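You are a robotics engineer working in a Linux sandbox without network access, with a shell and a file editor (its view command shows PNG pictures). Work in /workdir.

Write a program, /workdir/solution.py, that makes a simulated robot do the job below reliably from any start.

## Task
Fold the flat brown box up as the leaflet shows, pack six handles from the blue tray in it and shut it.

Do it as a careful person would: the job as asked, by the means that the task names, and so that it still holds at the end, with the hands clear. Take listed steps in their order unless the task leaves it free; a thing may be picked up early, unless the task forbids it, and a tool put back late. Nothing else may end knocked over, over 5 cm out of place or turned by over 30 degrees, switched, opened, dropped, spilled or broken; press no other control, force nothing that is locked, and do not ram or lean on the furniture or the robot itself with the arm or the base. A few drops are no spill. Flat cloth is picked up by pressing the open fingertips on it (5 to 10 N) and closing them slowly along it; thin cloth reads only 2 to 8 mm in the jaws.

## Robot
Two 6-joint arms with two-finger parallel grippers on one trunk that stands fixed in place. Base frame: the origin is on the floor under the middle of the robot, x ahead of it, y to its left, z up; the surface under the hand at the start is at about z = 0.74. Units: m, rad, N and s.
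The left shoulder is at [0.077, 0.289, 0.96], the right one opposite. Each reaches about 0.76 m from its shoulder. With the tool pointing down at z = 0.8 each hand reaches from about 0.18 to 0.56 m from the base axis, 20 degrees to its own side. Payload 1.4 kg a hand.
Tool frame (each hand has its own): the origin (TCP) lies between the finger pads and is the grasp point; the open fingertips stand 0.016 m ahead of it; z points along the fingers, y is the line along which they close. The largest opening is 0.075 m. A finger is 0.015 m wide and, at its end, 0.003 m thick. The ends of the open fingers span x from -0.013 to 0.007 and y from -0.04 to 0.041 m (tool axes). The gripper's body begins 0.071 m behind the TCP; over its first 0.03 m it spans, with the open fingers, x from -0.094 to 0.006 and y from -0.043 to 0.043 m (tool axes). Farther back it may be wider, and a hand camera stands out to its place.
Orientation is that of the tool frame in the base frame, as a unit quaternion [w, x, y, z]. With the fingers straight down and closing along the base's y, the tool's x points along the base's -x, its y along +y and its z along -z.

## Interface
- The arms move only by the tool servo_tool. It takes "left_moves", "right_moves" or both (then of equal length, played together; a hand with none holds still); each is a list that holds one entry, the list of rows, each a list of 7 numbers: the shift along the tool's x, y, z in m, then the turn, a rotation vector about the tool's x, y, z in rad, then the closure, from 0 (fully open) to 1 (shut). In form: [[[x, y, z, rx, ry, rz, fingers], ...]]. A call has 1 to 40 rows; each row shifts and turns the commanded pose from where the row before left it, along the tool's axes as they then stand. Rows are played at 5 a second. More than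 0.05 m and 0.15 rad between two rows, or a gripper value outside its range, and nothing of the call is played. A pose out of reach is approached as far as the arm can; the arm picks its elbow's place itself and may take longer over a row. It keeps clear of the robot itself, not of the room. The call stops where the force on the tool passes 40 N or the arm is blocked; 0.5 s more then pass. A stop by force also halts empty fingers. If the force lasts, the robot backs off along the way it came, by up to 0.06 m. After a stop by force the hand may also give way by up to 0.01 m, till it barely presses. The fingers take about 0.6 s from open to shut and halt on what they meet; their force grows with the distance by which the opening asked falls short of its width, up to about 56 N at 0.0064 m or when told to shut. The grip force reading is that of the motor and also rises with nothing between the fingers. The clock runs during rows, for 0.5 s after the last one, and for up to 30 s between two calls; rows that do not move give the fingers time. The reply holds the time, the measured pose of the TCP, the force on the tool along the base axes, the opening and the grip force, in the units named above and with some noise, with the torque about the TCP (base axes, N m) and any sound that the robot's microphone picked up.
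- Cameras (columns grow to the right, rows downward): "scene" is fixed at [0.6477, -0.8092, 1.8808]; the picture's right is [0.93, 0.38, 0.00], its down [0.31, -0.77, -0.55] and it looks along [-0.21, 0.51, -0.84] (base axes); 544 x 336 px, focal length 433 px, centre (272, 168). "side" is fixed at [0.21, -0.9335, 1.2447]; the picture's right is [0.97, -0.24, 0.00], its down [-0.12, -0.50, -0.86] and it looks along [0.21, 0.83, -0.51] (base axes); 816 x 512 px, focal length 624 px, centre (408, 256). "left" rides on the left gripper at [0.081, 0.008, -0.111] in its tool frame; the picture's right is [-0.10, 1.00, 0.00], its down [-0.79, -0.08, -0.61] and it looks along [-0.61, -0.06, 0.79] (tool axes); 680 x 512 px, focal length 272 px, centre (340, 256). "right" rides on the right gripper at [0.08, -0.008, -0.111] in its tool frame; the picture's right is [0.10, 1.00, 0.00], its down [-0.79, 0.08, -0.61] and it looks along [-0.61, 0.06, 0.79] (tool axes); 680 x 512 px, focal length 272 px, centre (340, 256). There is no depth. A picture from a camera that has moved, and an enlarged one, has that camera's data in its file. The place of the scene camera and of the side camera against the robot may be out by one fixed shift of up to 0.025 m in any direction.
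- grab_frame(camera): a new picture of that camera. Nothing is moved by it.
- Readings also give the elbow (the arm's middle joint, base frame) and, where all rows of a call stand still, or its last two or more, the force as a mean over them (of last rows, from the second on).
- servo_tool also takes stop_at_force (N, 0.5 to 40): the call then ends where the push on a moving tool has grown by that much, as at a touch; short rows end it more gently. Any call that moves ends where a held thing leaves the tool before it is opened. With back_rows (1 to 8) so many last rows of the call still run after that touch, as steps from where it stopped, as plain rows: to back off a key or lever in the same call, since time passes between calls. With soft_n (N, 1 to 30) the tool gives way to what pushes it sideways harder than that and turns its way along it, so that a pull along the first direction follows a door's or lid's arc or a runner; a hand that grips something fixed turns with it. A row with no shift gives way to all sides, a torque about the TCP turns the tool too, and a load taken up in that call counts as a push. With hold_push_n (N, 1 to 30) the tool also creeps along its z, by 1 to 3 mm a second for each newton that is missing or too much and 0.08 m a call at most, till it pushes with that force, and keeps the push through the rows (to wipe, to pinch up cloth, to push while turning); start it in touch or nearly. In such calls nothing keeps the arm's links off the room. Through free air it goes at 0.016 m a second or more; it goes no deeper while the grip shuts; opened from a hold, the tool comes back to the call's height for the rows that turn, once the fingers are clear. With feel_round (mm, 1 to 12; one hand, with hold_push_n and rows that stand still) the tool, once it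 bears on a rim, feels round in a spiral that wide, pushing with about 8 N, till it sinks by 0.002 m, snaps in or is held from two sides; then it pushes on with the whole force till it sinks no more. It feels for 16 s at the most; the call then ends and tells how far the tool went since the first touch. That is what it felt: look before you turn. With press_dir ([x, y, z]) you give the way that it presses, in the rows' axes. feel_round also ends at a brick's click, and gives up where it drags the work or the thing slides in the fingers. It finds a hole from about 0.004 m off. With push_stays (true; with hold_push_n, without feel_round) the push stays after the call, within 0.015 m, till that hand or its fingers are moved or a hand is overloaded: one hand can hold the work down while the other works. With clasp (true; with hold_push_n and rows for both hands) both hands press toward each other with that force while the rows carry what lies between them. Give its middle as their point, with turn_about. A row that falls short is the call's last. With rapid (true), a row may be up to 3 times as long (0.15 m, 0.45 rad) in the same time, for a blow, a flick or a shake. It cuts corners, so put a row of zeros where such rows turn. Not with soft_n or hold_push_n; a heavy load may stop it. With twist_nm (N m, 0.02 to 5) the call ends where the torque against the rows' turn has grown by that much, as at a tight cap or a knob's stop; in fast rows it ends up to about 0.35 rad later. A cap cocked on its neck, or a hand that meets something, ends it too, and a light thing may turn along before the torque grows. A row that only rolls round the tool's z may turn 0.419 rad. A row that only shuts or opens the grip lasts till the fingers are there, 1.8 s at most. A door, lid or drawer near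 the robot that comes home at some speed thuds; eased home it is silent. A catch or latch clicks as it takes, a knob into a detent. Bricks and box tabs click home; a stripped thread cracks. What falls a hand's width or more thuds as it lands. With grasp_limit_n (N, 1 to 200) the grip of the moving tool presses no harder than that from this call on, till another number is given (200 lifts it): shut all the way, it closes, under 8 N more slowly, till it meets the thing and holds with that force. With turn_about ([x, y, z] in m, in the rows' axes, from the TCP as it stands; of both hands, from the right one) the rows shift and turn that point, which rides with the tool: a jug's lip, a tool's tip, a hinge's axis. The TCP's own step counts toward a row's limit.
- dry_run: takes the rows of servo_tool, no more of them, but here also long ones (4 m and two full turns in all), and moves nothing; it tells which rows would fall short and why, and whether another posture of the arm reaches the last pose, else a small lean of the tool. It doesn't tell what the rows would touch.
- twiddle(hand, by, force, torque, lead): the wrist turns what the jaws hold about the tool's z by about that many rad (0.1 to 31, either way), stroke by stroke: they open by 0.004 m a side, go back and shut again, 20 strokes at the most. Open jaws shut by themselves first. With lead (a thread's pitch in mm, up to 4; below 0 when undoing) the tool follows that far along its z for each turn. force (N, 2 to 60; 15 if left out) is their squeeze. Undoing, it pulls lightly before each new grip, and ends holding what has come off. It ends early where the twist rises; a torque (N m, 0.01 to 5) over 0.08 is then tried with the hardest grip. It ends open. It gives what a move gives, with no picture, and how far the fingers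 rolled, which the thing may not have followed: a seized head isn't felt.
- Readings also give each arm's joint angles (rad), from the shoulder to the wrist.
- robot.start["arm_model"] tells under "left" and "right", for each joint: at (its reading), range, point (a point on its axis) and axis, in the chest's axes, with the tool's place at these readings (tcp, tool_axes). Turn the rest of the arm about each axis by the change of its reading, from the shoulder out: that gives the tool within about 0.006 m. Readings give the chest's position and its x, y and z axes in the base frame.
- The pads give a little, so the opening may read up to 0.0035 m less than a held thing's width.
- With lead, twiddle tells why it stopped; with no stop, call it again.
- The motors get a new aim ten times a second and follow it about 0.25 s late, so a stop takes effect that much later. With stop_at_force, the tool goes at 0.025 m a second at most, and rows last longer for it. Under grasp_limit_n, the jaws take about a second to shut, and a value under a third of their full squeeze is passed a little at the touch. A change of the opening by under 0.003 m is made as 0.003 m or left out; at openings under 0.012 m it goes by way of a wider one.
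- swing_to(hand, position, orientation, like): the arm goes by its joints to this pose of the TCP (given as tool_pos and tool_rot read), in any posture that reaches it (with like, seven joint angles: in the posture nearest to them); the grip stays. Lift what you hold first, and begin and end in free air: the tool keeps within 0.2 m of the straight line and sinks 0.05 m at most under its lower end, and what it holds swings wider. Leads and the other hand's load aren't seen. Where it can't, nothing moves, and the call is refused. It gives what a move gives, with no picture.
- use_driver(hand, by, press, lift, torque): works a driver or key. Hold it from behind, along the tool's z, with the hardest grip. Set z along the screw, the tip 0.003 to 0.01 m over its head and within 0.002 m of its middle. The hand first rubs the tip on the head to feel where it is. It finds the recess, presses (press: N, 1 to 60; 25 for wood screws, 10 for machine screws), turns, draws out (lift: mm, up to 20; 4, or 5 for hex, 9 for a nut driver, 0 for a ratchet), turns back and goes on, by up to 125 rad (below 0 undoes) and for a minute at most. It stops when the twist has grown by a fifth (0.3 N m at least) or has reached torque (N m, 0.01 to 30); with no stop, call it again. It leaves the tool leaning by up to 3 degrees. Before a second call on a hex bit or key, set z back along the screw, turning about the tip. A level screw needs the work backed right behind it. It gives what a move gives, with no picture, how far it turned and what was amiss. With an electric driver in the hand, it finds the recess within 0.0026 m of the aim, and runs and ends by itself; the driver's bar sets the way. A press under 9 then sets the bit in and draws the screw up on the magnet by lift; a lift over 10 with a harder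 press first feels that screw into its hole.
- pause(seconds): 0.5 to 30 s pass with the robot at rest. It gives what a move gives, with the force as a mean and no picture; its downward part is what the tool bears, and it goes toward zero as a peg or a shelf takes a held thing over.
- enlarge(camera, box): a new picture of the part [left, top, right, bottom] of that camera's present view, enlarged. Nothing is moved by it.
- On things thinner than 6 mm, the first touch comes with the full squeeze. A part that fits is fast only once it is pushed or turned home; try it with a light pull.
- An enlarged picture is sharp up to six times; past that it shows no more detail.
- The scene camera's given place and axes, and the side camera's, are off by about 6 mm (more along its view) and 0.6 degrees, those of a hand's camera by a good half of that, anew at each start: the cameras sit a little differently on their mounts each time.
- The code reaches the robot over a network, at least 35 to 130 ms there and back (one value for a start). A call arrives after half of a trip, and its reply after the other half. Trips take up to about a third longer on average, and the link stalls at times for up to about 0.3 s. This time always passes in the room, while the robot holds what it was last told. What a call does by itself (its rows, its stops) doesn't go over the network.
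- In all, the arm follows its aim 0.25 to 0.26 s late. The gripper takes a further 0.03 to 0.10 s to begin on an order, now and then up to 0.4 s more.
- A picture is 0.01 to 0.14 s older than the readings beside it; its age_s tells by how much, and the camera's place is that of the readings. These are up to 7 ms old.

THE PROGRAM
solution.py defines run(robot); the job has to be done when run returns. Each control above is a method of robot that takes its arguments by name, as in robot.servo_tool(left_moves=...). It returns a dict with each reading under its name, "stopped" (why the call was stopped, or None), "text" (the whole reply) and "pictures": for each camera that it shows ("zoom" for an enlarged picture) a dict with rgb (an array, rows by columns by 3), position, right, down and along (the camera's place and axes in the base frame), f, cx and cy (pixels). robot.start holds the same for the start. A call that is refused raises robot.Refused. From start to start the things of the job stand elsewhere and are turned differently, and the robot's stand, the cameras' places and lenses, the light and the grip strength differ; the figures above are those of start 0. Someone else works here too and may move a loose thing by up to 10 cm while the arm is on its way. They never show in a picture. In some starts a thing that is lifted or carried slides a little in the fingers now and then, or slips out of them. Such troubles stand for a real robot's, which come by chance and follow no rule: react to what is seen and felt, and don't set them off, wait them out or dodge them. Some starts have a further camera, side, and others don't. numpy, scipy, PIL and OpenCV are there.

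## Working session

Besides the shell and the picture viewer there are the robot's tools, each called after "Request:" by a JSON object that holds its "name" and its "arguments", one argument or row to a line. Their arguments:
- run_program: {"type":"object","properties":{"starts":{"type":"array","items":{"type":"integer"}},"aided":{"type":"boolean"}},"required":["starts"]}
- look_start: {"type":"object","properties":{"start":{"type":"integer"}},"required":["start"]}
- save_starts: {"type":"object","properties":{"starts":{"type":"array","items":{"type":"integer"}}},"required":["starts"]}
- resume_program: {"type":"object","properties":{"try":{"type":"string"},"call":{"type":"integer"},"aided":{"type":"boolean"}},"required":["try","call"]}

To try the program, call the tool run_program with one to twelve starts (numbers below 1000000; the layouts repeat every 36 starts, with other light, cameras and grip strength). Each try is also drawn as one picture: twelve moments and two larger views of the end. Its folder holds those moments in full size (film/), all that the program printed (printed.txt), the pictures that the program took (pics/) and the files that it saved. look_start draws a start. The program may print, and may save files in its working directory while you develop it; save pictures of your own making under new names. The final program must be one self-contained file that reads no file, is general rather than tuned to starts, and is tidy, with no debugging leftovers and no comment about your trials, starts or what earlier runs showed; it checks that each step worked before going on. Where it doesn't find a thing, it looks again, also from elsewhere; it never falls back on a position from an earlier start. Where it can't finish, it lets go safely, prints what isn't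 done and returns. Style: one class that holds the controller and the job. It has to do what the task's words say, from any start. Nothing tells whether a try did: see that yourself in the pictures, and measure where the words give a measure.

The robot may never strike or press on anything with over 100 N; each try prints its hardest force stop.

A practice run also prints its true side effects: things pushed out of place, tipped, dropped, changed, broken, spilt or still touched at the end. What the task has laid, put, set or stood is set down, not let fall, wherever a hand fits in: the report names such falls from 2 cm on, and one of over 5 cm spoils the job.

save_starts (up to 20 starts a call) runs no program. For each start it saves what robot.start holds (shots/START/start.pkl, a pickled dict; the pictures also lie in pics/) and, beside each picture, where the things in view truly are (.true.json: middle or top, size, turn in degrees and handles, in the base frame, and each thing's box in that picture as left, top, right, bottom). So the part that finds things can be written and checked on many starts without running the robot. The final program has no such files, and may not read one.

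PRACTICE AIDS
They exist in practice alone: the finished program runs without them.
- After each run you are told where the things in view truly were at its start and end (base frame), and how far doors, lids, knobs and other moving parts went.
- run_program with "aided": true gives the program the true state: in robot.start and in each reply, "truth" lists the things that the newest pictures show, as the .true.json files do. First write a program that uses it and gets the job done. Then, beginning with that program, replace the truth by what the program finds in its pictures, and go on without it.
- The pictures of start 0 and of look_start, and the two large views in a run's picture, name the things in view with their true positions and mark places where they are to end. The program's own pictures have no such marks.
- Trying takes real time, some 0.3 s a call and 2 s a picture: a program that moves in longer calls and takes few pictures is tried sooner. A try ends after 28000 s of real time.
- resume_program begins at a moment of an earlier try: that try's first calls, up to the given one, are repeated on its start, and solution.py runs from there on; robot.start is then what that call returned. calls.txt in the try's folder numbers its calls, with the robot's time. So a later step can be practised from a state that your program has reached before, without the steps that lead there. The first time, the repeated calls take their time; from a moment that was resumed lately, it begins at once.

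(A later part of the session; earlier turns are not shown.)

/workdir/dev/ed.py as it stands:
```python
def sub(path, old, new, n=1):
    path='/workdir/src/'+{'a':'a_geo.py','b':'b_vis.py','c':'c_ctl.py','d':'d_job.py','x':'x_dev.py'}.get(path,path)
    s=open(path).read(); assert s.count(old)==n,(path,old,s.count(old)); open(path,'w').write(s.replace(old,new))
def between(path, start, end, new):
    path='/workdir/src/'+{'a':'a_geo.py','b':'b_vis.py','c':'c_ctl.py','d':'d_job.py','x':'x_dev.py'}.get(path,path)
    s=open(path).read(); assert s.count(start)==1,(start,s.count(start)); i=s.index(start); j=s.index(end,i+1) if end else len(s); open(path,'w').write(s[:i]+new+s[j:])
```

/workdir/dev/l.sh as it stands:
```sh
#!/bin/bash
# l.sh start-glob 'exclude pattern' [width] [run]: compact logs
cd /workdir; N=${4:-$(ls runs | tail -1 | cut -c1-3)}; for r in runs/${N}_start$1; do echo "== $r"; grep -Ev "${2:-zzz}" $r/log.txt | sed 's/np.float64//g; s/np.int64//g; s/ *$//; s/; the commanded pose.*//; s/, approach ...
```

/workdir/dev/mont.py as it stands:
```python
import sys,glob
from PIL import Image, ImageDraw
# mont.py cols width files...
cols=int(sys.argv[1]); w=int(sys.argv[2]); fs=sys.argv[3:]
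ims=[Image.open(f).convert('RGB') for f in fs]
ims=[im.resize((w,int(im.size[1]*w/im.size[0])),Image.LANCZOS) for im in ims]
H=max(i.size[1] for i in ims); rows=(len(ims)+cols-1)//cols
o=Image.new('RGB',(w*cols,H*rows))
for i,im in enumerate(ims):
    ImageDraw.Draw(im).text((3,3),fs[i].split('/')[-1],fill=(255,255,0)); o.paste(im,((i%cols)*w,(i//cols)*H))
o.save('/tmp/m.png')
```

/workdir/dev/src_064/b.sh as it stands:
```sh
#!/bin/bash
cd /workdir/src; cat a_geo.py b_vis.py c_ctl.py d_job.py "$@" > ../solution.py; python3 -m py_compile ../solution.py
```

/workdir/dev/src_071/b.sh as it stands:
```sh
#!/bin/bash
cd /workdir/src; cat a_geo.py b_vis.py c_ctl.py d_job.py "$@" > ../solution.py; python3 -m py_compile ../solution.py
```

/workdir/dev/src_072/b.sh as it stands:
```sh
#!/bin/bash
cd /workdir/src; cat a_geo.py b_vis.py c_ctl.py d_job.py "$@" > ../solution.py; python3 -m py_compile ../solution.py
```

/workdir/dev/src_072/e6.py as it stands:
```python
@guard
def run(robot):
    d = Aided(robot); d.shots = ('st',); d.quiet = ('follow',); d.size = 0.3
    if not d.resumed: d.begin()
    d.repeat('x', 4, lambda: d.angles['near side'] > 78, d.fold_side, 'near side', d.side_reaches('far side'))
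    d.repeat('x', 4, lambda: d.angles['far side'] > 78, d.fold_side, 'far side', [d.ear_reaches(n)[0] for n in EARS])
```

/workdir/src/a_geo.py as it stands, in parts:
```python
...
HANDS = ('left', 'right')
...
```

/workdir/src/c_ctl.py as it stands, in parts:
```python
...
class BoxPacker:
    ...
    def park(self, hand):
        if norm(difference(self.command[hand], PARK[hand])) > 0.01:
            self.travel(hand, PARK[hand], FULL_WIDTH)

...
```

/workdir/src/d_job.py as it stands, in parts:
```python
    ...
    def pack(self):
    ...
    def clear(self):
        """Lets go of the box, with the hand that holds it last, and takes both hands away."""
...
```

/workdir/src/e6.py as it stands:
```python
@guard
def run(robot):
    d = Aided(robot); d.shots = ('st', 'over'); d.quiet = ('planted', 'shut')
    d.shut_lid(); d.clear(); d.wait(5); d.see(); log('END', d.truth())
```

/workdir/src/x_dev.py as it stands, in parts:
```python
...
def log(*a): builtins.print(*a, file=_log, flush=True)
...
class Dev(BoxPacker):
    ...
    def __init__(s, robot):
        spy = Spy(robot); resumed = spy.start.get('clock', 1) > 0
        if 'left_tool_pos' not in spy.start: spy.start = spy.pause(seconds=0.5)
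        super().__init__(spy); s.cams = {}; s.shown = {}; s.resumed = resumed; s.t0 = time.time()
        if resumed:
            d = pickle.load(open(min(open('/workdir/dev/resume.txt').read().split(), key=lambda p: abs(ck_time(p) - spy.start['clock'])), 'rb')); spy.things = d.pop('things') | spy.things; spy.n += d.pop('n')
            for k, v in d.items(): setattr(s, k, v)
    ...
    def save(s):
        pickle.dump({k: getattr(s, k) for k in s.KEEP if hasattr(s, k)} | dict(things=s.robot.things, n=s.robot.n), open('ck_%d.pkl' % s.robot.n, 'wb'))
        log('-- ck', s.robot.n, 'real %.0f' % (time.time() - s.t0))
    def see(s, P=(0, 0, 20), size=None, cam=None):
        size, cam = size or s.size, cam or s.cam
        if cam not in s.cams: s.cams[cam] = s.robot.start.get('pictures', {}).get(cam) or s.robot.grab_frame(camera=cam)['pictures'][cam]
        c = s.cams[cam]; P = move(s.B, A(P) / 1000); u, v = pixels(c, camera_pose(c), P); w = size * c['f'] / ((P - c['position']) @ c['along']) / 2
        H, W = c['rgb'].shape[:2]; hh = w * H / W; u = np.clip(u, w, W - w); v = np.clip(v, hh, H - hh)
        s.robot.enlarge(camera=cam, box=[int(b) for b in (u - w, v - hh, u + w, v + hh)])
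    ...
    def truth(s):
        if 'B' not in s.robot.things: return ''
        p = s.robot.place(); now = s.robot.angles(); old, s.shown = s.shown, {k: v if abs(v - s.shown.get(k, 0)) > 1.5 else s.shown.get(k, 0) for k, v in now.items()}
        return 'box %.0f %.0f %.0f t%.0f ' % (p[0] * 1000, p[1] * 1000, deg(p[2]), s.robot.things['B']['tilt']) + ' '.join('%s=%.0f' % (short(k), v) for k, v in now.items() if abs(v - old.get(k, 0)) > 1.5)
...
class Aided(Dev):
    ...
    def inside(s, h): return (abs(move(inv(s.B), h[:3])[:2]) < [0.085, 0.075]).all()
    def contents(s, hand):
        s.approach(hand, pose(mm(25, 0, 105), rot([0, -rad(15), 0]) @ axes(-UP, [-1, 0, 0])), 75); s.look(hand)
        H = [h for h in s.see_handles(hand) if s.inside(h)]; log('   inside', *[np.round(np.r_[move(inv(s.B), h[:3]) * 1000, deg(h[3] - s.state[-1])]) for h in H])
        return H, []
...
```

```bash
cd /workdir; sed -n 244,335p src/d_job.py; bash src/b.sh x_dev.py e6.py
```

```text
            self.go('right', *turn(end, max(self.angles[name], start), -8), self.aim('right', at(max(self.angles[name], start))), rest=1)
        self.grip('right', 25)
        self.go('right', *[eased('right', self.aim('right', self.tip('right') @ pose(mm(0, 0, -back)))) for back in (6, 25, 45)], rest=1)
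        self.unpin()
        self.look('right', hinges)
        self.note('off', 'right', name)

    def ear_reaches(self, name):
        return [self.twist_reach(name, (0, 15), (157, 150), **{PANELS[name]['parent']: 88}),
                self.pin_reach(((0, 160), (-55, 160), (55, 160), (0, 135), (-55, 135)), (0, 0, -12))]

    def fold_ear(self, name):
        self.arrange(WALL_STATION, [(-88, 73), (-88, -73)] if 'near' in name else ())
        self.twist(name, *self.ear_reaches(name), **{PANELS[name]['parent']: 88})

    def base_pin(self):
        return self.pin_reach(list(itertools.product((0, -25, 25), (15, -5, 35))), (0, 0, -13), leans=((0, 12), (0, 23), (-15, 20), (-28, 14)))

    def wing_reaches(self, name):
        return self.twist_reach(name, (0, 10, 20), (157, 151, *range(140, int(self.angles[name]) + 70, -10))), self.base_pin()

    def fold_wing(self, name):
        """A wing turns farther than the wrist, so it may take two goes."""
        self.arrange(LID_STATION)
        self.twist(name, *self.wing_reaches(name))

    def fold_flap(self):
        self.arrange(LID_STATION)
        held = dict(back=self.angles['back'] - 8, lid=self.angles['lid'] - 7)
        self.twist('flap', self.twist_reach('flap', (0, 10), (100,), **held), self.base_pin(), **held)

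    # ------------------------------------------------------------ the front wall

    def front_reaches(self, keys, curls, **more):
        walls = [name for name in ('near side', 'far side') if move(self.B, PANELS[name]['point'])[0] > self.table_edge]
        return [self.reach('left', 'front', (10,), (0, -12, 12), keys, **more),
                self.hold_reach('right', walls, (0, 22, -22), (0, -10, 10, -20, 20), force=(0, 0, -19),
                                sweep=[dict(front=92, rim=curl, inner=curl) for curl in curls])]

    def raise_reaches(self):
        return self.front_reaches(((115, 8, -42), (87, 7, -42), (0, 73, -36)), (9,), checked=1, force=(0, -4, 0))

    def push_front(self, stance, front, rim, inner, short, roll, force):
        """One step with the shut fingers behind the inner wall."""
        total = rad(front + rim + inner)
        place = self.fingers_at('front', stance, *behind((48.2, 6.8, 45), (front, rim, inner), short, roll), roll)
        self.follow('left', *place, force * A([0, -np.sin(total), np.cos(total)]))

    def raise_front(self):
        """The right hand tips the box, so that the left one gets under the front wall and can stand it up."""
        self.arrange(WALL_STATION, swept=[(u, 200) for u in (-30, -10, 10)], slack=0.09)
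        pushing, holding = self.raise_reaches()
        stance, wall = self.choose_both(pushing, holding)
        at = lambda x, z, roll=-42: self.fingers_at('front', stance, x, z, roll)[0]
        self.hold(holding, wall)
        self.approach('left', raised(at(115, 8), 40), 0)
        self.look('left')
        self.settle('left', at(115, 8))
        self.go('right', self.aim('right', turn_about(mm(0, -330, 0), [rad(4), 0, 0]) @ self.grasp['right']), rest=1)
        self.go('left', *[self.aim('left', at(x, 7)) for x in (100, 87)])
        self.press_on('right', self.grasp['right'], [0, 0, -19])
        for front in (18, 28, 42, 58, 74, 88):
            self.push_front(stance, front, 9, 7, np.interp(front, [18, 60], [15, 25]), np.interp(front, [20, 90], [-42, -36]), 1.5)
        self.note('st', 'left')
        self.go('left', *[self.aim('left', at(x, z)) for x, z in ((20, 72), (55, 62), (85, 75), (90, 110))], rest=1)
        self.let_go('right')
        self.angles['front'] = 49
        self.look('left', ['front', 'rim', 'inner'])
        self.note('off', 'left')

    def roll_reaches(self):
        """Rolling the inner wall over, holding the box meanwhile, and squeezing the wall shut."""
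        return [*self.front_reaches(((60, 70, -40), (-15, 73, -36, 40), (-31, 40, -22, 38)), (9, 20, 32, 45), card=self.card(FRONT), force=(0, -6, -6)),
                self.reach('left', 'front', (10,), (0, -12, 12), ((-28, 16, 0, 30), (-8, 15, 0, 10)), card=self.card(FRONT))]

    def roll_front(self):
        """Stands the front wall up, rolls the inner wall over the ears and squeezes its tabs into their slots."""
        self.arrange(LID_STATION, swept=[(u, 100) for u in (-30, -10, 10)])
        rolling, holding, squeezing = self.roll_reaches()
        worth = {choice.option: choice.worth for choice in self.rate(squeezing, np.inf)}
        stance, wall = self.choose_both(rolling, holding, lambda stance, wall: -min(worth[stance], 0))
        jaws = lambda x, z, roll, outer: self.fingers_at('front', stance, x, z, roll, (outer - x) / np.cos(rad(roll)))
        self.hold(holding, wall)
        front, rim, inner = (self.angles[name] for name in ('front', 'rim', 'inner'))
        curled = rim + inner > 70
        x, z = behind((48.2, 6.8, 45), (front, rim, inner), 25, -40)
        tip, _, width = jaws(-12, 62, -20, 52) if curled else jaws(x + 14, z - 2, -40, x + 14)
        self.approach('left', pose(mm(0, 0 if curled else 20, 40)) @ tip, width)
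        self.look('left')
        self.press_on('right', self.grasp['right'], [0, 0, -19])
        self.settle('left', tip)
        if curled:
```

Request:
{"name": "resume_program", "arguments": {
  "try": "077_start11",
  "call": 477,
  "aided": true
}}

```text
start 11: the program ran to its end; ended at 922 s after 65 calls; force stops 0; side effects: flat box lid is still touched; flat box flap is still touched; picture: runs/078_start11/film.png
truly, at the start (base frame, m): flat brown box middle [0.354, -0.103, 0.741], turned -177.0 degrees; handle middle [0.352, 0.262, 0.757], turned -110.0 degrees; flat brown box inside top [0.354, -0.104, 0.743], turned -177.0 degrees; handle middle [0.507, 0.193, 0.757], turned -106.0 degrees; handle middle [0.478, 0.127, 0.757], turned -116.0 degrees; handle middle [0.4, 0.162, 0.757], turned -109.0 degrees; handle middle [0.323, 0.196, 0.757], turned -120.0 degrees; handle middle [0.43, 0.227, 0.757], turned -117.0 degrees; flat brown box right front ear middle [0.238, -0.006, 0.741], turned to -0.0 degrees (shut 90.0, open 0.0); flat brown box front wall middle [0.348, -0.002, 0.741], turned to -0.0 degrees (shut 90.0, open 0.0); flat brown box wall top middle [0.347, 0.025, 0.741], turned to -0.0 degrees (shut 90.0, open 0.0); flat brown box inner wall middle [0.345, 0.052, 0.741], turned to 0.0 degrees (shut 90.0, open 0.0); flat brown box right side middle [0.244, -0.109, 0.741], turned to 0.0 degrees (shut 90.0, open 0.0); flat brown box left front ear middle [0.459, 0.006, 0.741], turned to -0.0 degrees (shut 90.0, open 0.0); flat brown box right back ear middle [0.249, -0.209, 0.741], turned to 0.0 degrees (shut 90.0, open 0.0); flat brown box left side middle [0.465, -0.096, 0.741], turned to 0.0 degrees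 (shut 90.0, open 0.0)
truly, at the end (base frame, m): flat brown box middle [0.449, -0.024, 0.741], turned 155.0 degrees; handle middle [0.352, 0.262, 0.757], turned -110.0 degrees; flat brown box inside top [0.448, -0.025, 0.743], turned 155.0 degrees; handle middle [0.507, 0.193, 0.757], turned -106.0 degrees; handle middle [0.478, 0.127, 0.757], turned -116.0 degrees; handle middle [0.4, 0.162, 0.757], turned -109.0 degrees; handle middle [0.323, 0.196, 0.757], turned -120.0 degrees; handle middle [0.43, 0.227, 0.757], turned -117.0 degrees; flat brown box lid flap middle [0.409, -0.109, 0.942], turned to -4.9 degrees (shut 90.0, open 0.0); flat brown box wall top middle [0.48, 0.043, 0.79], turned to 84.5 degrees (shut 90.0, open 0.0); flat brown box lid middle [0.407, -0.114, 0.851], turned to 41.7 degrees (shut 90.0, open 0.0); flat brown box inner wall middle [0.479, 0.04, 0.767], turned to 94.6 degrees (shut 90.0, open 0.0); flat brown box front wall middle [0.482, 0.046, 0.766], turned to 89.4 degrees (shut 90.0, open 0.0); flat brown box right front ear middle [0.428, 0.067, 0.766], turned to 89.6 degrees (shut 90.0, open 0.0); flat brown box right side middle [0.37, 0.013, 0.766], turned to 89.0 degrees (shut 90.0, open 0.0); flat brown box left lid wing middle [0.49, -0.132, 0.853], turned to 87.8 degrees (shut 90.0, open 0.0)
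truly, parts that move: flat brown box right front ear turns from 90 (shut) to 0 (open) degrees: -0 at the start, -0 to 89.6 on the way, 89.6 at the end; flat brown box front wall turns from 90 (shut) to 0 (open) degrees: -0 at the start, -0 to 90.5 on the way, 89.4 at the end; flat brown box wall top turns from 90 (shut) to 0 (open) degrees: -0 at the start, -0 to 84.5 on the way, 84.5 at the end; flat brown box inner wall turns from 90 (shut) to 0 (open) degrees: 0 at the start, 0 to 97.9 on the way, 94.6 at the end; flat brown box right side turns from 90 (shut) to 0 (open) degrees: 0 at the start, 0 to 89.3 on the way, 89 at the end; flat brown box left front ear turns from 90 (shut) to 0 (open) degrees: -0 at the start, -0 to 90.7 on the way, 89.6 at the end; flat brown box right back ear turns from 90 (shut) to 0 (open) degrees: 0 at the start, 0 to 106.5 on the way, 91.6 at the end; flat brown box left side turns from 90 (shut) to 0 (open) degrees: 0 at the start, 0 to 88.8 on the way, 88.8 at the end
```

```bash
cd /workdir; bash dev/l.sh 11 survey 160; ls runs/078_start11/pics | head -40
```

```text
== runs/078_start11
   choose right (0, -1, 0) room 0.50 free 9 apart 62 share 1.00
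   choose left (0, 1, -12) room 0.43 free 51 apart 62 share 1.00
pinned  l #485 [-0 75 48] F -0 -1 12
follow  r #488 [0.  3.  1.5] [ 0. -4. -8.] [-0 -119 42] F 1 -1 -1
follow  r #489 [0.  3.3 0.4] [-0. -4. -7.] [0 -113 45] F 0 -0 -0
follow  r #490 [ 0.   3.5 -0.9] [-1. -2. -1.] [1 -105 41] F 1 -1 0
follow  r #491 [-0.1  3.  -0.5] [-0. -2. -2.] [0 -95 42] F 1 -3 -0
follow  r #492 [-0.1  2.9 -1. ] [-0. -4. -7.] [0 -83 46] F -2 -3 3
follow  r #493 [ 0.1  3.5 -2.2] [-1. -3. -8.] [1 -74 46] F 1 -5 4
follow  r #494 [ 0.2  4.9 -4. ] [-1. -4. -8.] [1 -74 46] F 0 -6 6
st      r #496 [1 -74 46] F 0 -6 6  box 410 -109 -25 t0 front=90 rim=82 inner=98 back=90 lid=21 flap=56 fs=89 ns=89 ffe=90 nfe=90 fbe=90 nbe=91 fw=88 nw=87
follow  r #497 [ 0.2  5.1 -4.2] [-1. -1. 10.] [2 -80 28|1 -48 92] F -1 -0 1 gap 71.7 g 0
follow  r #498 [ 0.   2.8 -2.4] [-0.  4.  3.] [-1 -82 35|0 -40 93] F -0 -6 2 gap 71.7 g 0
follow  r #499 [-0.   4.3 -2.9] [-1.  2. -6.] [1 -78 42|1 -29 95] F -1 -6 4 gap 71.7 g 0
follow  r #500 [-0.   5.1 -4.2] [-1.  1.  1.] [2 -79 36|1 -23 80] F -2 -3 1 gap 71.7 g 0
follow  r #501 [-0.1  3.8 -3.5] [-1.  2.  3.] [2 -80 34|1 -23 78] F -1 -2 2 gap 71.7 g 0
st      r #502 [2 -80 34|1 -23 78] F -1 -2 2 gap 71.7 g 0 box 415 -101 -24 t0 rim=84 inner=95 lid=54 flap=49 fbe=106 nbe=99
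-- ck 502 real 32
st      l #504 [-2 83 111] F 2 1 -0  box 416 -98 -24 t0 fbe=91 nbe=92
follow  l #505 [ 0.  -1.2 -0.9] [3. 4. 0.] [-3 71 97] F 1 0 -1
follow  r #506 [-0.3  4.5 -2.8] [ 0. -6. -2.] [1 -71 38|-0 -16 84] F 0 0 0 gap 71.7 g 0
st      l #507 [-3 71 97] F 1 0 1  box 418 -89 -23 t0 lid=46
follow  l #508 [ 0.3 -2.  -1.7] [5. 4. 3.] [-5 66 90] F -5 -1 1
follow  r #509 [-0.1  3.2 -1.7] [-0. -6. -3.] [1 -71 38|0 -16 84] F 0 -0 0 gap 71.7 g 0
st      l #510 [-5 66 90] F -2 -0 0  box 419 -88 -23 t0
follow  l #511 [ 0.6 -3.  -1.5] [4. 8. 0.] [-4 58 89] F -3 1 1
follow  r #512 [-0.   3.1 -2. ] [-1. -5. -3.] [2 -72 39|1 -16 85] F 0 -1 0 gap 71.7 g 0
st      l #513 [-4 58 89] F -0 0 0  box 419 -88 -23 t0
follow  l #514 [ 0.4 -3.6 -0.7] [ 5. 11. -3.] [-4 49 91] F 1 0 0
follow  r #515 [-0.   4.8 -3.1] [-1. -7. -3.] [2 -70 39|1 -15 85] F 1 -0 1 gap 71.7 g 0
st      l #516 [-5 49 91] F 0 0 -0  box 420 -87 -23 t0 lid=44
follow  l #517 [ 0.2 -3.3 -0.4] [ 5. 13. -7.] [-5 49 87] F 4 1 -0
follow  r #518 [ 0.   4.9 -3.4] [-1. -8. -5.] [3 -68 40|1 -12 84] F -0 -0 1 gap 71.7 g 0
st      l #519 [-5 49 86] F 1 0 0  box 422 -84 -23 t0
follow  l #520 [ 0.2 -3.3 -0.5] [ 5. 14. -6.] [-5 50 77] F -1 -1 0
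follow  r #521 [ 0.   4.5 -3.5] [-2. -9. -7.] [3 -67 41|2 -8 82] F -1 -2 2 gap 71.7 g 0
st      l #522 [-5 50 76] F -0 1 0  box 423 -83 -23 t0 lid=47
follow  l #523 [ 0.2 -3.3 -0.4] [ 5. 14. -8.] [-5 51 69] F -1 -1 0
follow  r #524 [ 0.1  4.  -3.8] [-3. -9. -9.] [4 -67 43|3 -6 81] F 0 -1 4 gap 71.7 g 0
st      l #525 [-5 52 69] F 1 1 1  box 424 -82 -23 t0 flap=54
follow  l #526 [ 0.2 -3.5 -0.6] [ 5. 14. -6.] [-5 53 66] F -1 -1 2
follow  r #527 [ 0.1  3.9 -4.9] [ -3.  -8. -11.] [4 -68 45|3 -5 79] F -0 -2 4 gap 71.7 g 0
st      l #528 [-5 55 65] F -4 0 1  box 424 -82 -23 t0 lid=51
-- ck 528 real 52
follow  r #530 [ 0.1  1.9 -7.2] [-3. -7. -7.] [5 -70 41|3 -5 73] F 1 -1 7 gap 72.1 g 1
st      r #531 [5 -70 41|3 -5 73] F 1 -1 7 gap 72.1 g 1 box 424 -82 -23 t0 lid=57 flap=46
follow  r #532 [-0.   2.1 -8.4] [ -4.  -6. -10.] [4 -70 44|4 -3 69] F -0 -3 11 gap 71.7 g 0
st      r #533 [4 -70 44|4 -3 69] F -0 -3 11 gap 71.7 g 0 box 425 -81 -23 t0 lid=62 flap=29
follow  r #534 [-0.1  3.2 -9.9] [-3. -9. -5.] [3 -68 39|3 2 58] F -1 -4 9 gap 71.7 g 1
st      r #535 [3 -68 39|3 2 58] F -1 -4 9 gap 71.7 g 1 box 425 -81 -23 t0 lid=77 flap=-34
follow  r #536 [ -0.1   2.3 -10.7] [-3. -9. -5.] [4 -68 39|3 1 57] F -0 -1 9 gap 71.7 g 0
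st      r #537 [4 -68 39|3 1 57] F -0 -1 9 gap 71.7 g 0 box 425 -81 -23 t0 flap=-39
-- ck 537 real 59
st      r #539 [4 -71 49|4 -2 67] F 1 1 -0 gap 71.7 g 0 box 425 -81 -24 t0 back=89 lid=70 flap=-6 fbe=90
   jump [40. 87. -0.]
Traceback (most recent call last):
  File "solution.py", line 1537, in run
    try: f(robot)
         ~^^^^^^^
  File "solution.py", line 1573, in run
    d.shut_lid(); d.clear(); d.wait(5); d.see(); log('END', d.truth())
    ~~~~~~~~~~^^
  File "solution.py", line 1329, in shut_lid
    self.tuck_flap(stance, side)
    ~~~~~~~~~~~~~~^^^^^^^^^^^^^^
  File "solution.py", line 1353, in tuck_flap
    self.look('right', ['back', 'lid'])
    ~~~~~~~~~^^^^^^^^^^^^^^^^^^^^^^^^^^
  File "solution.py", line 1549, in look
    if far > 0.03: raise Lost
                   ^^^^^^^^^^
<run_path>.Lost

533_right.json
533_right.png
536_left.json
536_left.png
551_scene.json
551_scene.png
552_zoom.json
552_zoom.png
558_zoom.json
558_zoom.png
560_zoom.json
560_zoom.png
563_zoom.json
563_zoom.png
566_zoom.json
566_zoom.png
569_zoom.json
569_zoom.png
572_zoom.json
572_zoom.png
575_zoom.json
575_zoom.png
578_zoom.json
578_zoom.png
581_zoom.json
581_zoom.png
584_zoom.json
584_zoom.png
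587_zoom.json
587_zoom.png
589_zoom.json
589_zoom.png
591_zoom.json
591_zoom.png
593_zoom.json
593_zoom.png
595_zoom.json
595_zoom.png
597_right.json
597_right.png
```

```bash
cd /workdir; python3 dev/mont.py 4 480 runs/078_start11/pics/{552,558,560,563,569,575,581,587,589,593,595}_zoom.png runs/078_start11/pics/597_right.png; cat runs/078_start11/calls.txt | tail -70 | cut -c1-150 | head -70
```

```text
473 847.5 s servo_tool
474 848.9 s servo_tool
475 850.5 s servo_tool
476 854.9 s servo_tool
477 855.0 s grab_frame
478 862.0 s servo_tool
479 866.8 s servo_tool
480 866.9 s grab_frame
481 868.9 s servo_tool
482 869.9 s servo_tool
483 870.9 s servo_tool
484 872.9 s servo_tool
485 874.1 s servo_tool
486 879.5 s servo_tool
487 881.3 s servo_tool
488 882.3 s servo_tool
489 883.3 s servo_tool
490 884.3 s servo_tool
491 885.3 s servo_tool
492 886.3 s servo_tool
493 887.4 s servo_tool
494 888.4 s servo_tool
495 888.4 s grab_frame
496 888.5 s enlarge
497 890.0 s servo_tool
498 891.1 s servo_tool
499 892.4 s servo_tool
500 893.4 s servo_tool
501 894.4 s servo_tool
502 894.5 s enlarge
503 896.7 s servo_tool
504 896.8 s enlarge
505 897.8 s servo_tool
506 898.8 s servo_tool
507 898.9 s enlarge
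508 899.9 s servo_tool
509 900.9 s servo_tool
510 901.0 s enlarge
511 902.0 s servo_tool
512 903.0 s servo_tool
513 903.1 s enlarge
514 904.1 s servo_tool
515 905.1 s servo_tool
516 905.2 s enlarge
517 906.2 s servo_tool
518 907.2 s servo_tool
519 907.3 s enlarge
520 908.3 s servo_tool
521 909.3 s servo_tool
522 909.4 s enlarge
523 910.4 s servo_tool
524 911.4 s servo_tool
525 911.5 s enlarge
526 912.5 s servo_tool
527 913.5 s servo_tool
528 913.6 s enlarge
529 915.0 s servo_tool
530 916.0 s servo_tool
531 916.1 s enlarge
532 917.1 s servo_tool
533 917.2 s enlarge
534 918.2 s servo_tool
535 918.3 s enlarge
536 919.4 s servo_tool
537 919.4 s enlarge
538 920.4 s servo_tool
539 920.5 s enlarge
540 922.2 s servo_tool
541 922.2 s grab_frame
542 922.4 s grab_frame
```

View /tmp/m.png

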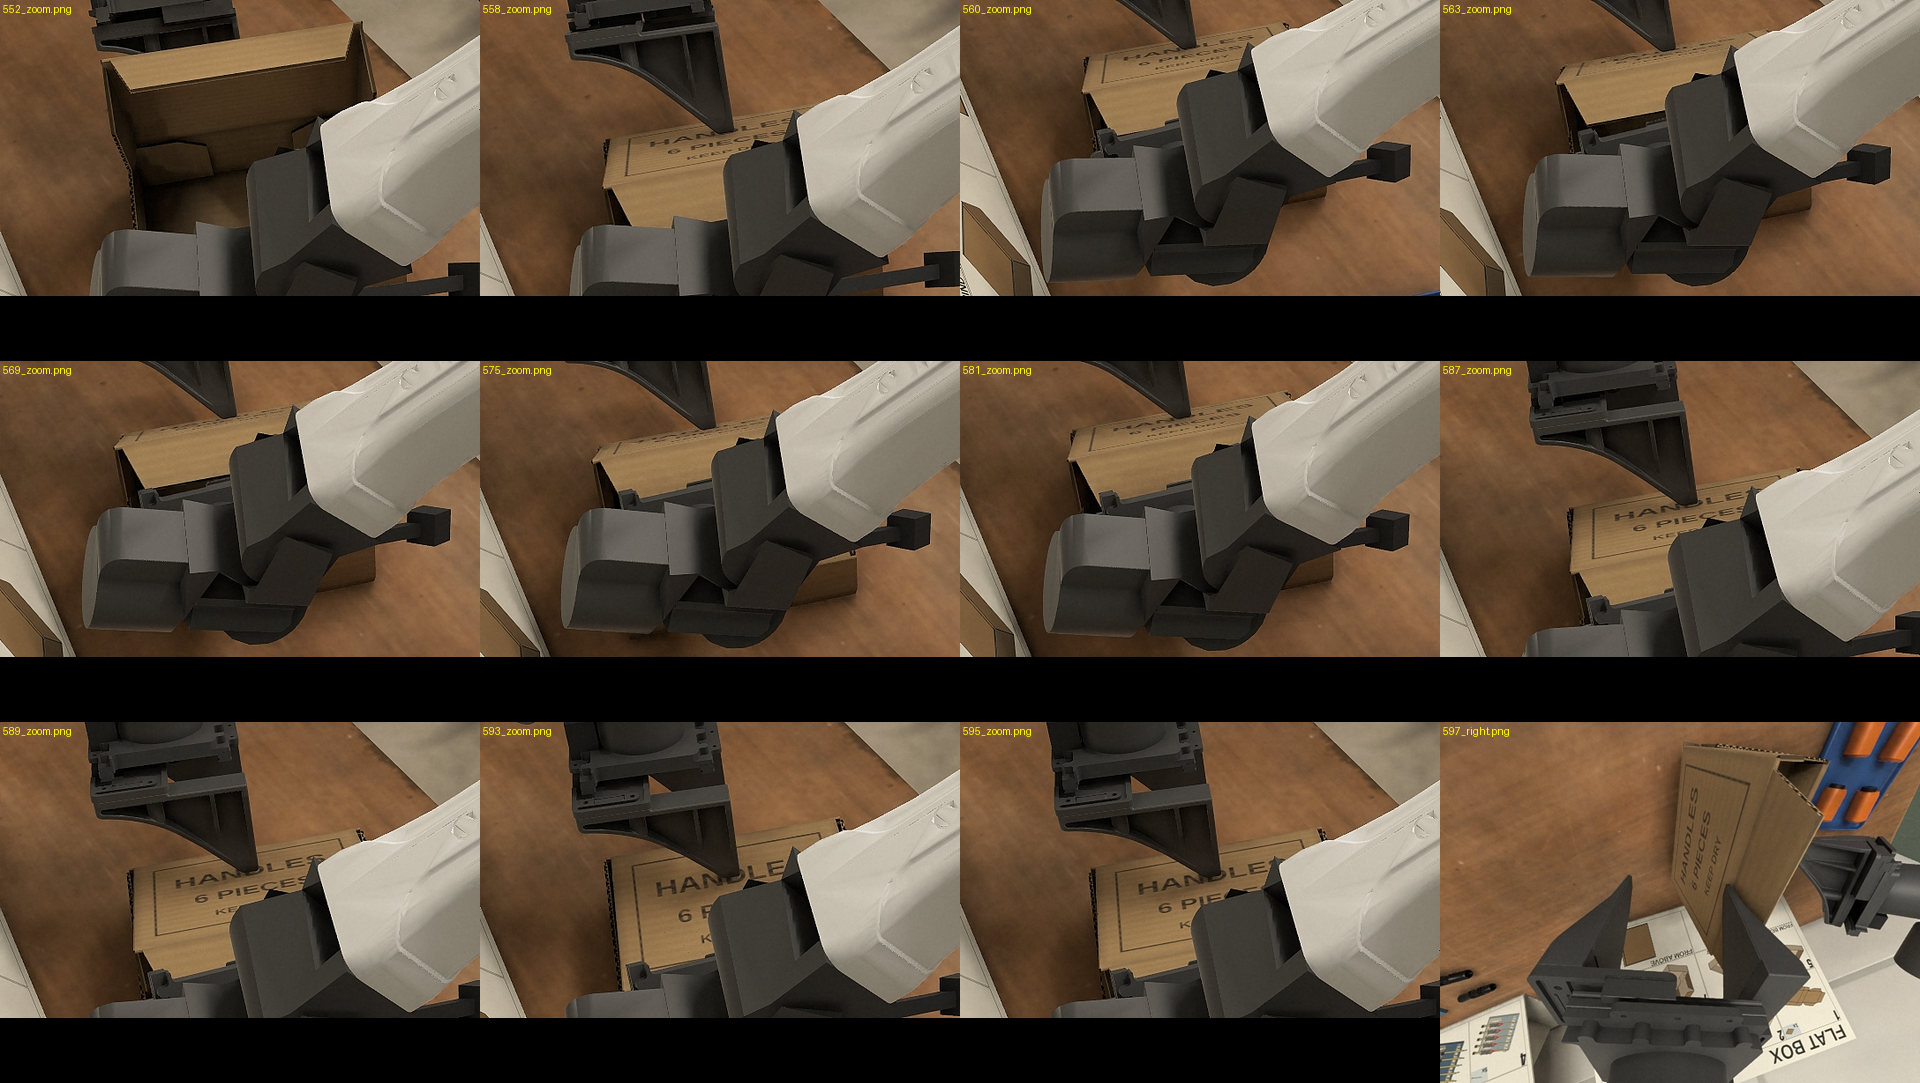

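```bash
cd /workdir; ls runs | tail -30 | tr '\n' ' '; for r in 055 056 057 058; do echo == $r; cat runs/${r}_*/log.txt | tail -32 | cut -c1-220; done 2>/dev/null | tail -90
```

```text
061_start0 062_start0 063_start0 064_start0 064_start2 064_start3 064_start7 065_start0 065_start5 066_start5 067_start0 067_start11 067_start14 067_start3 068_start5 069_start0 069_start11 069_start14 069_start3 070_start14 071_start14 072_start1 072_start11 072_start3 073_start11 074_start0 075_start11 076_start11 077_start11 078_start11 free box 402 -54 -6 t0 back=56 lid=43 flap=85 fbe=91? nbe=91? fw=92 nw=94
pressed box 411 -23 1 t0 back=73 lid=59 flap=76 fbe=91? nbe=93 fw=92? nw=93
free box 415 -19 3 t0 back=65? lid=48 flap=79 fbe=91? nbe=89? fw=92 nw=92
later box 415 -19 3 t0 back=65? lid=48 flap=79 fbe=91? nbe=89? fw=92 nw=92
== 056
follow  r t998 [-0.2  1.6 -1.5] [-1.  2.  3.] [1 -38 68|1 -38 68] F 4 -1 0 gap 0.0 g 0 
90 64 box 397 -122 -8 t0 back=91 lid=66 flap=89 fbe=91? nbe=91 fw=92 nw=94
follow  r t999 [-0.3  0.4 -1.6] [-2.  1.  2.] [2 -45 70|2 -45 70] F 1 -0 0 gap 0.0 g 0 
83 68 box 397 -122 -8 t0 back=88 lid=63 flap=89 fbe=91? nbe=91 fw=92 nw=94
follow  r t1000 [-0.4  0.  -2.1] [-1.  1.  1.] [1 -50 70|1 -50 70] F -1 0 1 gap 0.0 g 0 
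77 74 box 397 -122 -8 t0 back=85 lid=62 flap=89 fbe=91? nbe=91 fw=92 nw=94
follow  r t1002 [-0.3  0.8 -3.5] [-0.  2. -2.] [0 -48 69|0 -48 69] F 0 -0 3 gap 0.0 g 0 
77 80 box 397 -122 -8 t0 back=85 lid=64 flap=89 fbe=91? nbe=91 fw=92 nw=94
follow  r t1003 [-0.2  0.7 -4.2] [-1.  1. -1.] [1 -45 64|1 -45 64] F -1 -0 4 gap 0.0 g 0 
77 86 box 397 -122 -8 t0 back=86 lid=72 flap=89 fbe=91? nbe=91 fw=92 nw=94
follow  r t1004 [-0.2  1.1 -4.6] [-0.  1. -1.] [0 -43 61|0 -43 61] F 1 -0 4 gap 0.0 g 0 
79 88 box 397 -122 -8 t0 back=88 lid=76 flap=90 fbe=91? nbe=91 fw=92 nw=94
follow  r t1005 [ 0.   2.7 -6. ] [-0.  3. -4.] [0 -40 61|0 -40 61] F 0 -3 6 gap 0.0 g 0 
84 88 box 397 -122 -8 t0 back=91 lid=73 flap=93 fbe=91? nbe=91 fw=92 nw=94
follow  r t1006 [ 0.2  3.9 -6.8] [ -0.   7. -10.] [0 -39 61|0 -39 61] F -3 -9 12 gap 0.0 g 0 
90 90 box 397 -122 -8 t0 back=91 lid=73 flap=93 fbe=91? nbe=96 fw=92 nw=94
follow  r t1007 [ 0.3  3.8 -7.8] [-0.  8. -9.] [0 -39 60|0 -39 60] F -2 -10 13 gap 0.0 g 0 
90 90 box 397 -122 -8 t0 back=91 lid=73 flap=93 fbe=91? nbe=98 fw=92 nw=94
SAVED closing call 605 t 1007.4
== 057
follow  r t998 [-0.2  1.1 -1.2] [-2.  1.  4.] [2 -38 65|2 -38 65] F 0 -0 1 gap 0.0 g 0 
x       l t1000 [-6 77 76|-6 77 76] F -6 1 0 gap 0.0 g 38 
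unpress box 397 -121 -7 t0 back=90 lid=66 flap=90 fbe=91? nbe=91 fw=92 nw=94
follow  l t1001 [ 0.3 -0.7 -0.1] [ 3. -1.  1.] [-3 65 81|-3 65 81] F 3 0 -0 gap 0.0 g 38 
nudge box 397 -121 -7 t0 back=90 lid=66 flap=96 fbe=91? nbe=91 fw=92 nw=94
follow  l t1002 [ 0.3 -1.9 -0.4] [-0. -2. -1.] [0 59 83|0 59 83] F -1 2 0 gap 0.0 g 39 
nudge box 397 -121 -7 t0 back=90 lid=66 flap=108 fbe=91? nbe=91 fw=92 nw=94
follow  r t1003 [-0.2  1.1 -3.4] [-1.  1. -2.] [1 -38 65|1 -38 65] F -1 -3 4 gap 0.0 g 0 
follow  l t1004 [ 0.3 -1.8 -0.8] [-0.  0. -1.] [0 59 74|0 59 74] F 1 1 1 gap 0.0 g 39 
down box 397 -121 -7 t0 back=90 lid=70 flap=110 fbe=91? nbe=91 fw=92 nw=94
follow  l t1005 [ 0.2 -1.2 -0.5] [ 1.  3. -0.] [-1 60 64|-1 60 64] F -0 1 0 gap 0.0 g 39 
down box 397 -122 -7 t0 back=89 lid=71 flap=108 fbe=91? nbe=91 fw=92 nw=94
follow  l t1006 [ 0.3 -0.8 -0.3] [ 2.  2. -0.] [-2 62 57|-2 62 57] F -2 -0 0 gap 0.0 g 38 
down box 397 -122 -7 t0 back=89 lid=71 flap=106 fbe=91? nbe=91 fw=92 nw=94
follow  r t1008 [-0.2  1.4 -5. ] [-1.  1. -2.] [1 -37 59|1 -37 59] F -1 -1 5 gap 0.0 g 0 
box 397 -122 -7 t0 back=89 lid=78 flap=107 fbe=91? nbe=91 fw=92? nw=94
box 397 -122 -7 t0 back=89 lid=79 flap=96 fbe=91? nbe=91 fw=92 nw=94
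follow  r t1010 [-0.3  1.2 -5.4] [-1.  1.  1.] [1 -35 50|1 -35 50] F -1 -1 4 gap 0.0 g 0 
90 box 397 -122 -7 t0 back=90 lid=92 flap=96? fbe=91? nbe=91 fw=92? nw=94
follow  r t1011 [-0.3  1.1 -5. ] [-1.  1.  1.] [1 -34 50|1 -34 50] F 1 -1 6 gap 0.0 g 0 
90 box 397 -122 -7 t0 back=90 lid=92 flap=96? fbe=91? nbe=91 fw=92? nw=94
SAVED closing call 609 t 1011.2
pressed box 397 -122 -7 t0 back=90 lid=92 flap=91 fbe=91? nbe=91 fw=92? nw=94
x       l t1014 [-3 55 42|-3 55 42] F 1 -1 10 gap 0.0 g 38 
held box 397 -122 -7 t0 back=90? lid=92 flap=91 fbe=91? nbe=91? fw=92 nw=94
SAVED pressed call 614 t 1026.6
54 box 397 -122 -7 t0 back=87? lid=92 flap=90 fbe=91? nbe=91? fw=92 nw=94
60 box 397 -122 -7 t0 back=87? lid=90 flap=90 fbe=91? nbe=91? fw=92 nw=94
70 box 397 -122 -7 t0 back=87 lid=88 flap=90 fbe=91? nbe=91? fw=92 nw=94
85 box 397 -122 -7 t0 back=86 lid=82 flap=92 fbe=91? nbe=91? fw=92 nw=94
110 box 397 -122 -7 t0 back=85 lid=72 flap=90 fbe=91? nbe=89 fw=92 nw=94
later box 397 -122 -7 t0 back=85 lid=72 flap=90 fbe=91? nbe=89 fw=92 nw=94
== 058
   choose right (0, 1, 0) room 0.27 free 123
off     r #42 far side top 120 [70 -4 55|142 -5 75] F 0 -1 0 gap 75.2 g 0 box 427 -171 0 t0 fs=24
-- ck 42 real 97
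   choose right (0, 1, 0) room 0.27 free 124
off     r #51 far side top 120 [69 -3 56|142 -4 75] F 0 -0 0 gap 75.2 g 0 box 423 -172 0 t0 fs=34
-- ck 51 real 117
   choose right (0, 1, 0) room 0.27 free 126
   NOTE 58 stopped in row 8 (right hand): the force on the tool passed its limit at 40 N (the readings are from after the stop); the commanded pose is now the measured one
   jump [-24.   1.   1.]
off     r #60 far side top 124 [63 -1 45|126 -3 85] F -1 0 -1 gap 74.8 g 0 box 398 -172 1 t0 fs=50
-- ck 60 real 135
   choose right (0, 1, 0) room 0.28 free 135
off     r #71 far side top 130 [52 -1 54|124 -2 72] F -0 0 -0 gap 75.2 g 0 box 399 -173 1 t0 fs=61
-- ck 71 real 162
   choose right (0, 1, 0) room 0.28 free 134
off     r #81 far side top 144 [45 -1 55|118 -2 73] F -0 -0 0 gap 75.2 g 0 box 399 -173 1 t0 fs=68
-- ck 81 real 182
   choose right (0, 1, 0) room 0.28 free 134
off     r #92 far side top 154 [45 -1 55|118 -2 74] F 0 -0 -1 gap 75.2 g 0 box 400 -173 1 t0 fs=80
-- ck 92 real 203
   choose right (0, 1, 0) room 0.28 free 134
off     r #102 far side top 167 [41 -0 55|114 -1 75] F 1 -0 0 gap 75.2 g 0 box 400 -174 1 t0 fs=84 ffe=-2 fbe=-2
-- ck 102 real 229
   choose right (0, 1, 0) room 0.28 free 134
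off     r #112 far side top 167 [42 -2 55|112 -3 74] F -2 -1 0 gap 72.0 g 0 box 400 -175 1 t0 ffe=-4 fbe=-4
-- ck 112 real 255
   choose right (0, 1, 0) room 0.28 free 134
   NOTE 121 stopped in row 10 (right hand): the force on the tool passed its limit at 40 N (the readings are from after the stop); the commanded pose is now the measured one
   jump [-15.   1.   1.]
off     r #123 far side top 167 [28 -1 42|91 -2 77] F -1 -0 -1 gap 71.6 g 0 box 384 -176 2 t0 
-- ck 123 real 276
UNFINISHED the far side wall does not stay up
```

```bash
cd /workdir; cat > src/e6.py <<'EOF'
@guard
def run(robot):
    d = Aided(robot); d.shots = ('st', 'over', 'took', 'put'); d.quiet = ('planted', 'shut')
    d.pack(); d.clear(); d.see(); d.save(); log('END', d.truth())
EOF
bash src/b.sh x_dev.py e6.py
```

```text
(no output)
```

Request:
{"name": "resume_program", "arguments": {
  "try": "077_start11",
  "call": 477,
  "aided": true
}}

```text
start 11: the program ran to its end; ended at 860 s after 1 calls; force stops 0; side effects: none; picture: runs/079_start11/film.png
truly, at the start (base frame, m): flat brown box middle [0.354, -0.103, 0.741], turned -177.0 degrees; handle middle [0.352, 0.262, 0.757], turned -110.0 degrees; flat brown box inside top [0.354, -0.104, 0.743], turned -177.0 degrees; handle middle [0.507, 0.193, 0.757], turned -106.0 degrees; handle middle [0.478, 0.127, 0.757], turned -116.0 degrees; handle middle [0.4, 0.162, 0.757], turned -109.0 degrees; handle middle [0.323, 0.196, 0.757], turned -120.0 degrees; handle middle [0.43, 0.227, 0.757], turned -117.0 degrees; flat brown box right front ear middle [0.238, -0.006, 0.741], turned to -0.0 degrees (shut 90.0, open 0.0); flat brown box front wall middle [0.348, -0.002, 0.741], turned to -0.0 degrees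 (shut 90.0, open 0.0); flat brown box wall top middle [0.347, 0.025, 0.741], turned to -0.0 degrees (shut 90.0, open 0.0); flat brown box inner wall middle [0.345, 0.052, 0.741], turned to 0.0 degrees (shut 90.0, open 0.0); flat brown box right side middle [0.244, -0.109, 0.741], turned to 0.0 degrees (shut 90.0, open 0.0); flat brown box left front ear middle [0.459, 0.006, 0.741], turned to -0.0 degrees (shut 90.0, open 0.0); flat brown box right back ear middle [0.249, -0.209, 0.741], turned to 0.0 degrees (shut 90.0, open 0.0); flat brown box left side middle [0.465, -0.096, 0.741], turned to 0.0 degrees (shut 90.0, open 0.0)
truly, at the end (base frame, m): flat brown box middle [0.409, -0.11, 0.741], turned 155.0 degrees; handle middle [0.352, 0.262, 0.757], turned -110.0 degrees; flat brown box inside top [0.409, -0.112, 0.743], turned 155.0 degrees; handle middle [0.507, 0.193, 0.757], turned -106.0 degrees; handle middle [0.478, 0.127, 0.757], turned -116.0 degrees; handle middle [0.4, 0.162, 0.757], turned -109.0 degrees; handle middle [0.323, 0.196, 0.757], turned -120.0 degrees; handle middle [0.43, 0.227, 0.757], turned -117.0 degrees; flat brown box left lid wing middle [0.422, -0.279, 0.839], turned to 87.8 degrees (shut 90.0, open 0.0); flat brown box lid flap middle [0.326, -0.289, 0.9], turned to 55.9 degrees (shut 90.0, open 0.0); flat brown box lid middle [0.342, -0.255, 0.825], turned to 18.9 degrees (shut 90.0, open 0.0); flat brown box left back ear middle [0.432, -0.203, 0.766], turned to 86.0 degrees (shut 90.0, open 0.0); flat brown box back wall middle [0.369, -0.198, 0.755], turned to 33.7 degrees (shut 90.0, open 0.0); flat brown box right lid wing middle [0.272, -0.209, 0.839], turned to 87.2 degrees (shut 90.0, open 0.0); flat brown box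 left side middle [0.488, -0.147, 0.766], turned to 88.8 degrees (shut 90.0, open 0.0); flat brown box wall top middle [0.44, -0.043, 0.79], turned to 81.1 degrees (shut 90.0, open 0.0)
truly, parts that move: flat brown box right front ear turns from 90 (shut) to 0 (open) degrees: -0 at the start, -0 to -0 on the way, -0 at the end; flat brown box front wall turns from 90 (shut) to 0 (open) degrees: -0 at the start, -0 to -0 on the way, -0 at the end; flat brown box wall top turns from 90 (shut) to 0 (open) degrees: -0 at the start, -0 to 81.1 on the way, 81.1 at the end; flat brown box inner wall turns from 90 (shut) to 0 (open) degrees: 0 at the start, 0 to 0 on the way, 0 at the end; flat brown box right side turns from 90 (shut) to 0 (open) degrees: 0 at the start, 0 to 0 on the way, 0 at the end; flat brown box left front ear turns from 90 (shut) to 0 (open) degrees: -0 at the start, -0 to -0 on the way, -0 at the end; flat brown box right back ear turns from 90 (shut) to 0 (open) degrees: 0 at the start, 0 to 90.5 on the way, 90.5 at the end; flat brown box left side turns from 90 (shut) to 0 (open) degrees: 0 at the start, 0 to 88.8 on the way, 88.8 at the end
```

```bash
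cd /workdir; bash dev/l.sh 11 survey 200
```

```text
== runs/079_start11
   NOTE 478 left hand out of reach: row 20 (row 20: the arm would meet the other arm; short by 0.022 m and 0.035 rad)
Traceback (most recent call last):
  File "solution.py", line 1537, in run
    try: f(robot)
         ~^^^^^^^
  File "solution.py", line 1573, in run
    d.pack(); d.clear(); d.see(); d.save(); log('END', d.truth())
    ~~~~~~^^
  File "solution.py", line 1415, in pack
    stowed, astray = self.contents(hand)
                     ~~~~~~~~~~~~~^^^^^^
  File "solution.py", line 1562, in contents
    s.approach(hand, pose(mm(25, 0, 105), rot([0, -rad(15), 0]) @ axes(-UP, [-1, 0, 0])), 75); s.look(hand)
    ~~~~~~~~~~^^^^^^^^^^^^^^^^^^^^^^^^^^^^^^^^^^^^^^^^^^^^^^^^^^^^^^^^^^^^^^^^^^^^^^^^^^^^^^^
  File "solution.py", line 681, in approach
    self.travel(hand, self.aim(hand, inv(self.B) @ eased(hand, self.B @ tip @ inv(TIP)) @ TIP), width, height)
    ~~~~~~~~~~~^^^^^^^^^^^^^^^^^^^^^^^^^^^^^^^^^^^^^^^^^^^^^^^^^^^^^^^^^^^^^^^^^^^^^^^^^^^^^^^^^^^^^^^^^^^^^^^
  File "solution.py", line 666, in travel
    self.go(hand, *across, target, width=width, rest=1)
    ~~~~~~~^^^^^^^^^^^^^^^^^^^^^^^^^^^^^^^^^^^^^^^^^^^^
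  File "solution.py", line 634, in go
    self.play(hand, [(T, width) for T in commands + commands[-1:] * rest], **options)
    ~~~~~~~~~^^^^^^^^^^^^^^^^^^^^^^^^^^^^^^^^^^^^^^^^^^^^^^^^^^^^^^^^^^^^^^^^^^^^^^^^
  File "solution.py", line 629, in play
    raise Lost('out of reach')
<run_path>.Lost: out of reach
```

```bash
cd /workdir; python3 - <<'EOF'
import sys; sys.path.insert(0,'/workdir/dev')
from ed import *
sub('x', "    def contents(s, hand):\n", "    def contents(s, hand):\n        s.park(HANDS[hand == 'left'])\n")
EOF
bash src/b.sh x_dev.py e6.py
```

```text
(no output)
```

Request:
{"name": "resume_program", "arguments": {
  "try": "077_start11",
  "call": 477,
  "aided": true
}}

```text
start 11: the program ran to its end; ended at 1090 s after 161 calls; force stops 0; side effects: none; picture: runs/080_start11/film.png
truly, at the start (base frame, m): flat brown box middle [0.354, -0.103, 0.741], turned -177.0 degrees; handle middle [0.352, 0.262, 0.757], turned -110.0 degrees; flat brown box inside top [0.354, -0.104, 0.743], turned -177.0 degrees; handle middle [0.507, 0.193, 0.757], turned -106.0 degrees; handle middle [0.478, 0.127, 0.757], turned -116.0 degrees; handle middle [0.4, 0.162, 0.757], turned -109.0 degrees; handle middle [0.323, 0.196, 0.757], turned -120.0 degrees; handle middle [0.43, 0.227, 0.757], turned -117.0 degrees; flat brown box right front ear middle [0.238, -0.006, 0.741], turned to -0.0 degrees (shut 90.0, open 0.0); flat brown box front wall middle [0.348, -0.002, 0.741], turned to -0.0 degrees (shut 90.0, open 0.0); flat brown box wall top middle [0.347, 0.025, 0.741], turned to -0.0 degrees (shut 90.0, open 0.0); flat brown box inner wall middle [0.345, 0.052, 0.741], turned to 0.0 degrees (shut 90.0, open 0.0); flat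 brown box right side middle [0.244, -0.109, 0.741], turned to 0.0 degrees (shut 90.0, open 0.0); flat brown box left front ear middle [0.459, 0.006, 0.741], turned to -0.0 degrees (shut 90.0, open 0.0); flat brown box right back ear middle [0.249, -0.209, 0.741], turned to 0.0 degrees (shut 90.0, open 0.0); flat brown box left side middle [0.465, -0.096, 0.741], turned to 0.0 degrees (shut 90.0, open 0.0)
truly, at the end (base frame, m): flat brown box middle [0.409, -0.11, 0.741], turned 155.0 degrees; handle middle [0.368, -0.094, 0.756], turned -40.0 degrees; flat brown box inside top [0.409, -0.112, 0.743], turned 155.0 degrees; handle middle [0.425, -0.159, 0.756], turned -114.0 degrees; handle middle [0.454, -0.09, 0.756], turned -114.0 degrees; handle middle [0.439, -0.125, 0.756], turned -114.0 degrees; handle middle [0.367, -0.132, 0.756], turned -113.0 degrees; handle middle [0.394, -0.062, 0.756], turned -115.0 degrees; flat brown box lid flap middle [0.326, -0.289, 0.9], turned to 55.9 degrees (shut 90.0, open 0.0); flat brown box lid middle [0.342, -0.255, 0.825], turned to 18.9 degrees (shut 90.0, open 0.0); flat brown box right lid wing middle [0.272, -0.209, 0.839], turned to 87.2 degrees (shut 90.0, open 0.0); flat brown box left lid wing middle [0.422, -0.279, 0.839], turned to 87.8 degrees (shut 90.0, open 0.0); flat brown box back wall middle [0.369, -0.198, 0.755], turned to 33.7 degrees (shut 90.0, open 0.0); blue tray middle [0.415, 0.195, 0.746], turned -114.0 degrees; flat brown box right back ear middle [0.324, -0.151, 0.766], turned to 90.5 degrees (shut 90.0, open 0.0); flat brown box left back ear middle [0.432, -0.203, 0.766], turned to 86.0 degrees (shut 90.0, open 0.0)
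truly, parts that move: flat brown box right front ear turns from 90 (shut) to 0 (open) degrees: -0 at the start, -0 to 89.6 on the way, 89.6 at the end; flat brown box front wall turns from 90 (shut) to 0 (open) degrees: -0 at the start, -0 to 89.5 on the way, 89.5 at the end; flat brown box wall top turns from 90 (shut) to 0 (open) degrees: -0 at the start, -0 to 81.1 on the way, 81.1 at the end; flat brown box inner wall turns from 90 (shut) to 0 (open) degrees: 0 at the start, 0 to 97.9 on the way, 97.9 at the end; flat brown box right side turns from 90 (shut) to 0 (open) degrees: 0 at the start, 0 to 89.3 on the way, 89.3 at the end; flat brown box left front ear turns from 90 (shut) to 0 (open) degrees: -0 at the start, -0 to 89.6 on the way, 89.6 at the end; flat brown box right back ear turns from 90 (shut) to 0 (open) degrees: 0 at the start, 0 to 90.5 on the way, 90.5 at the end; flat brown box left side turns from 90 (shut) to 0 (open) degrees: 0 at the start, 0 to 88.8 on the way, 88.8 at the end
```

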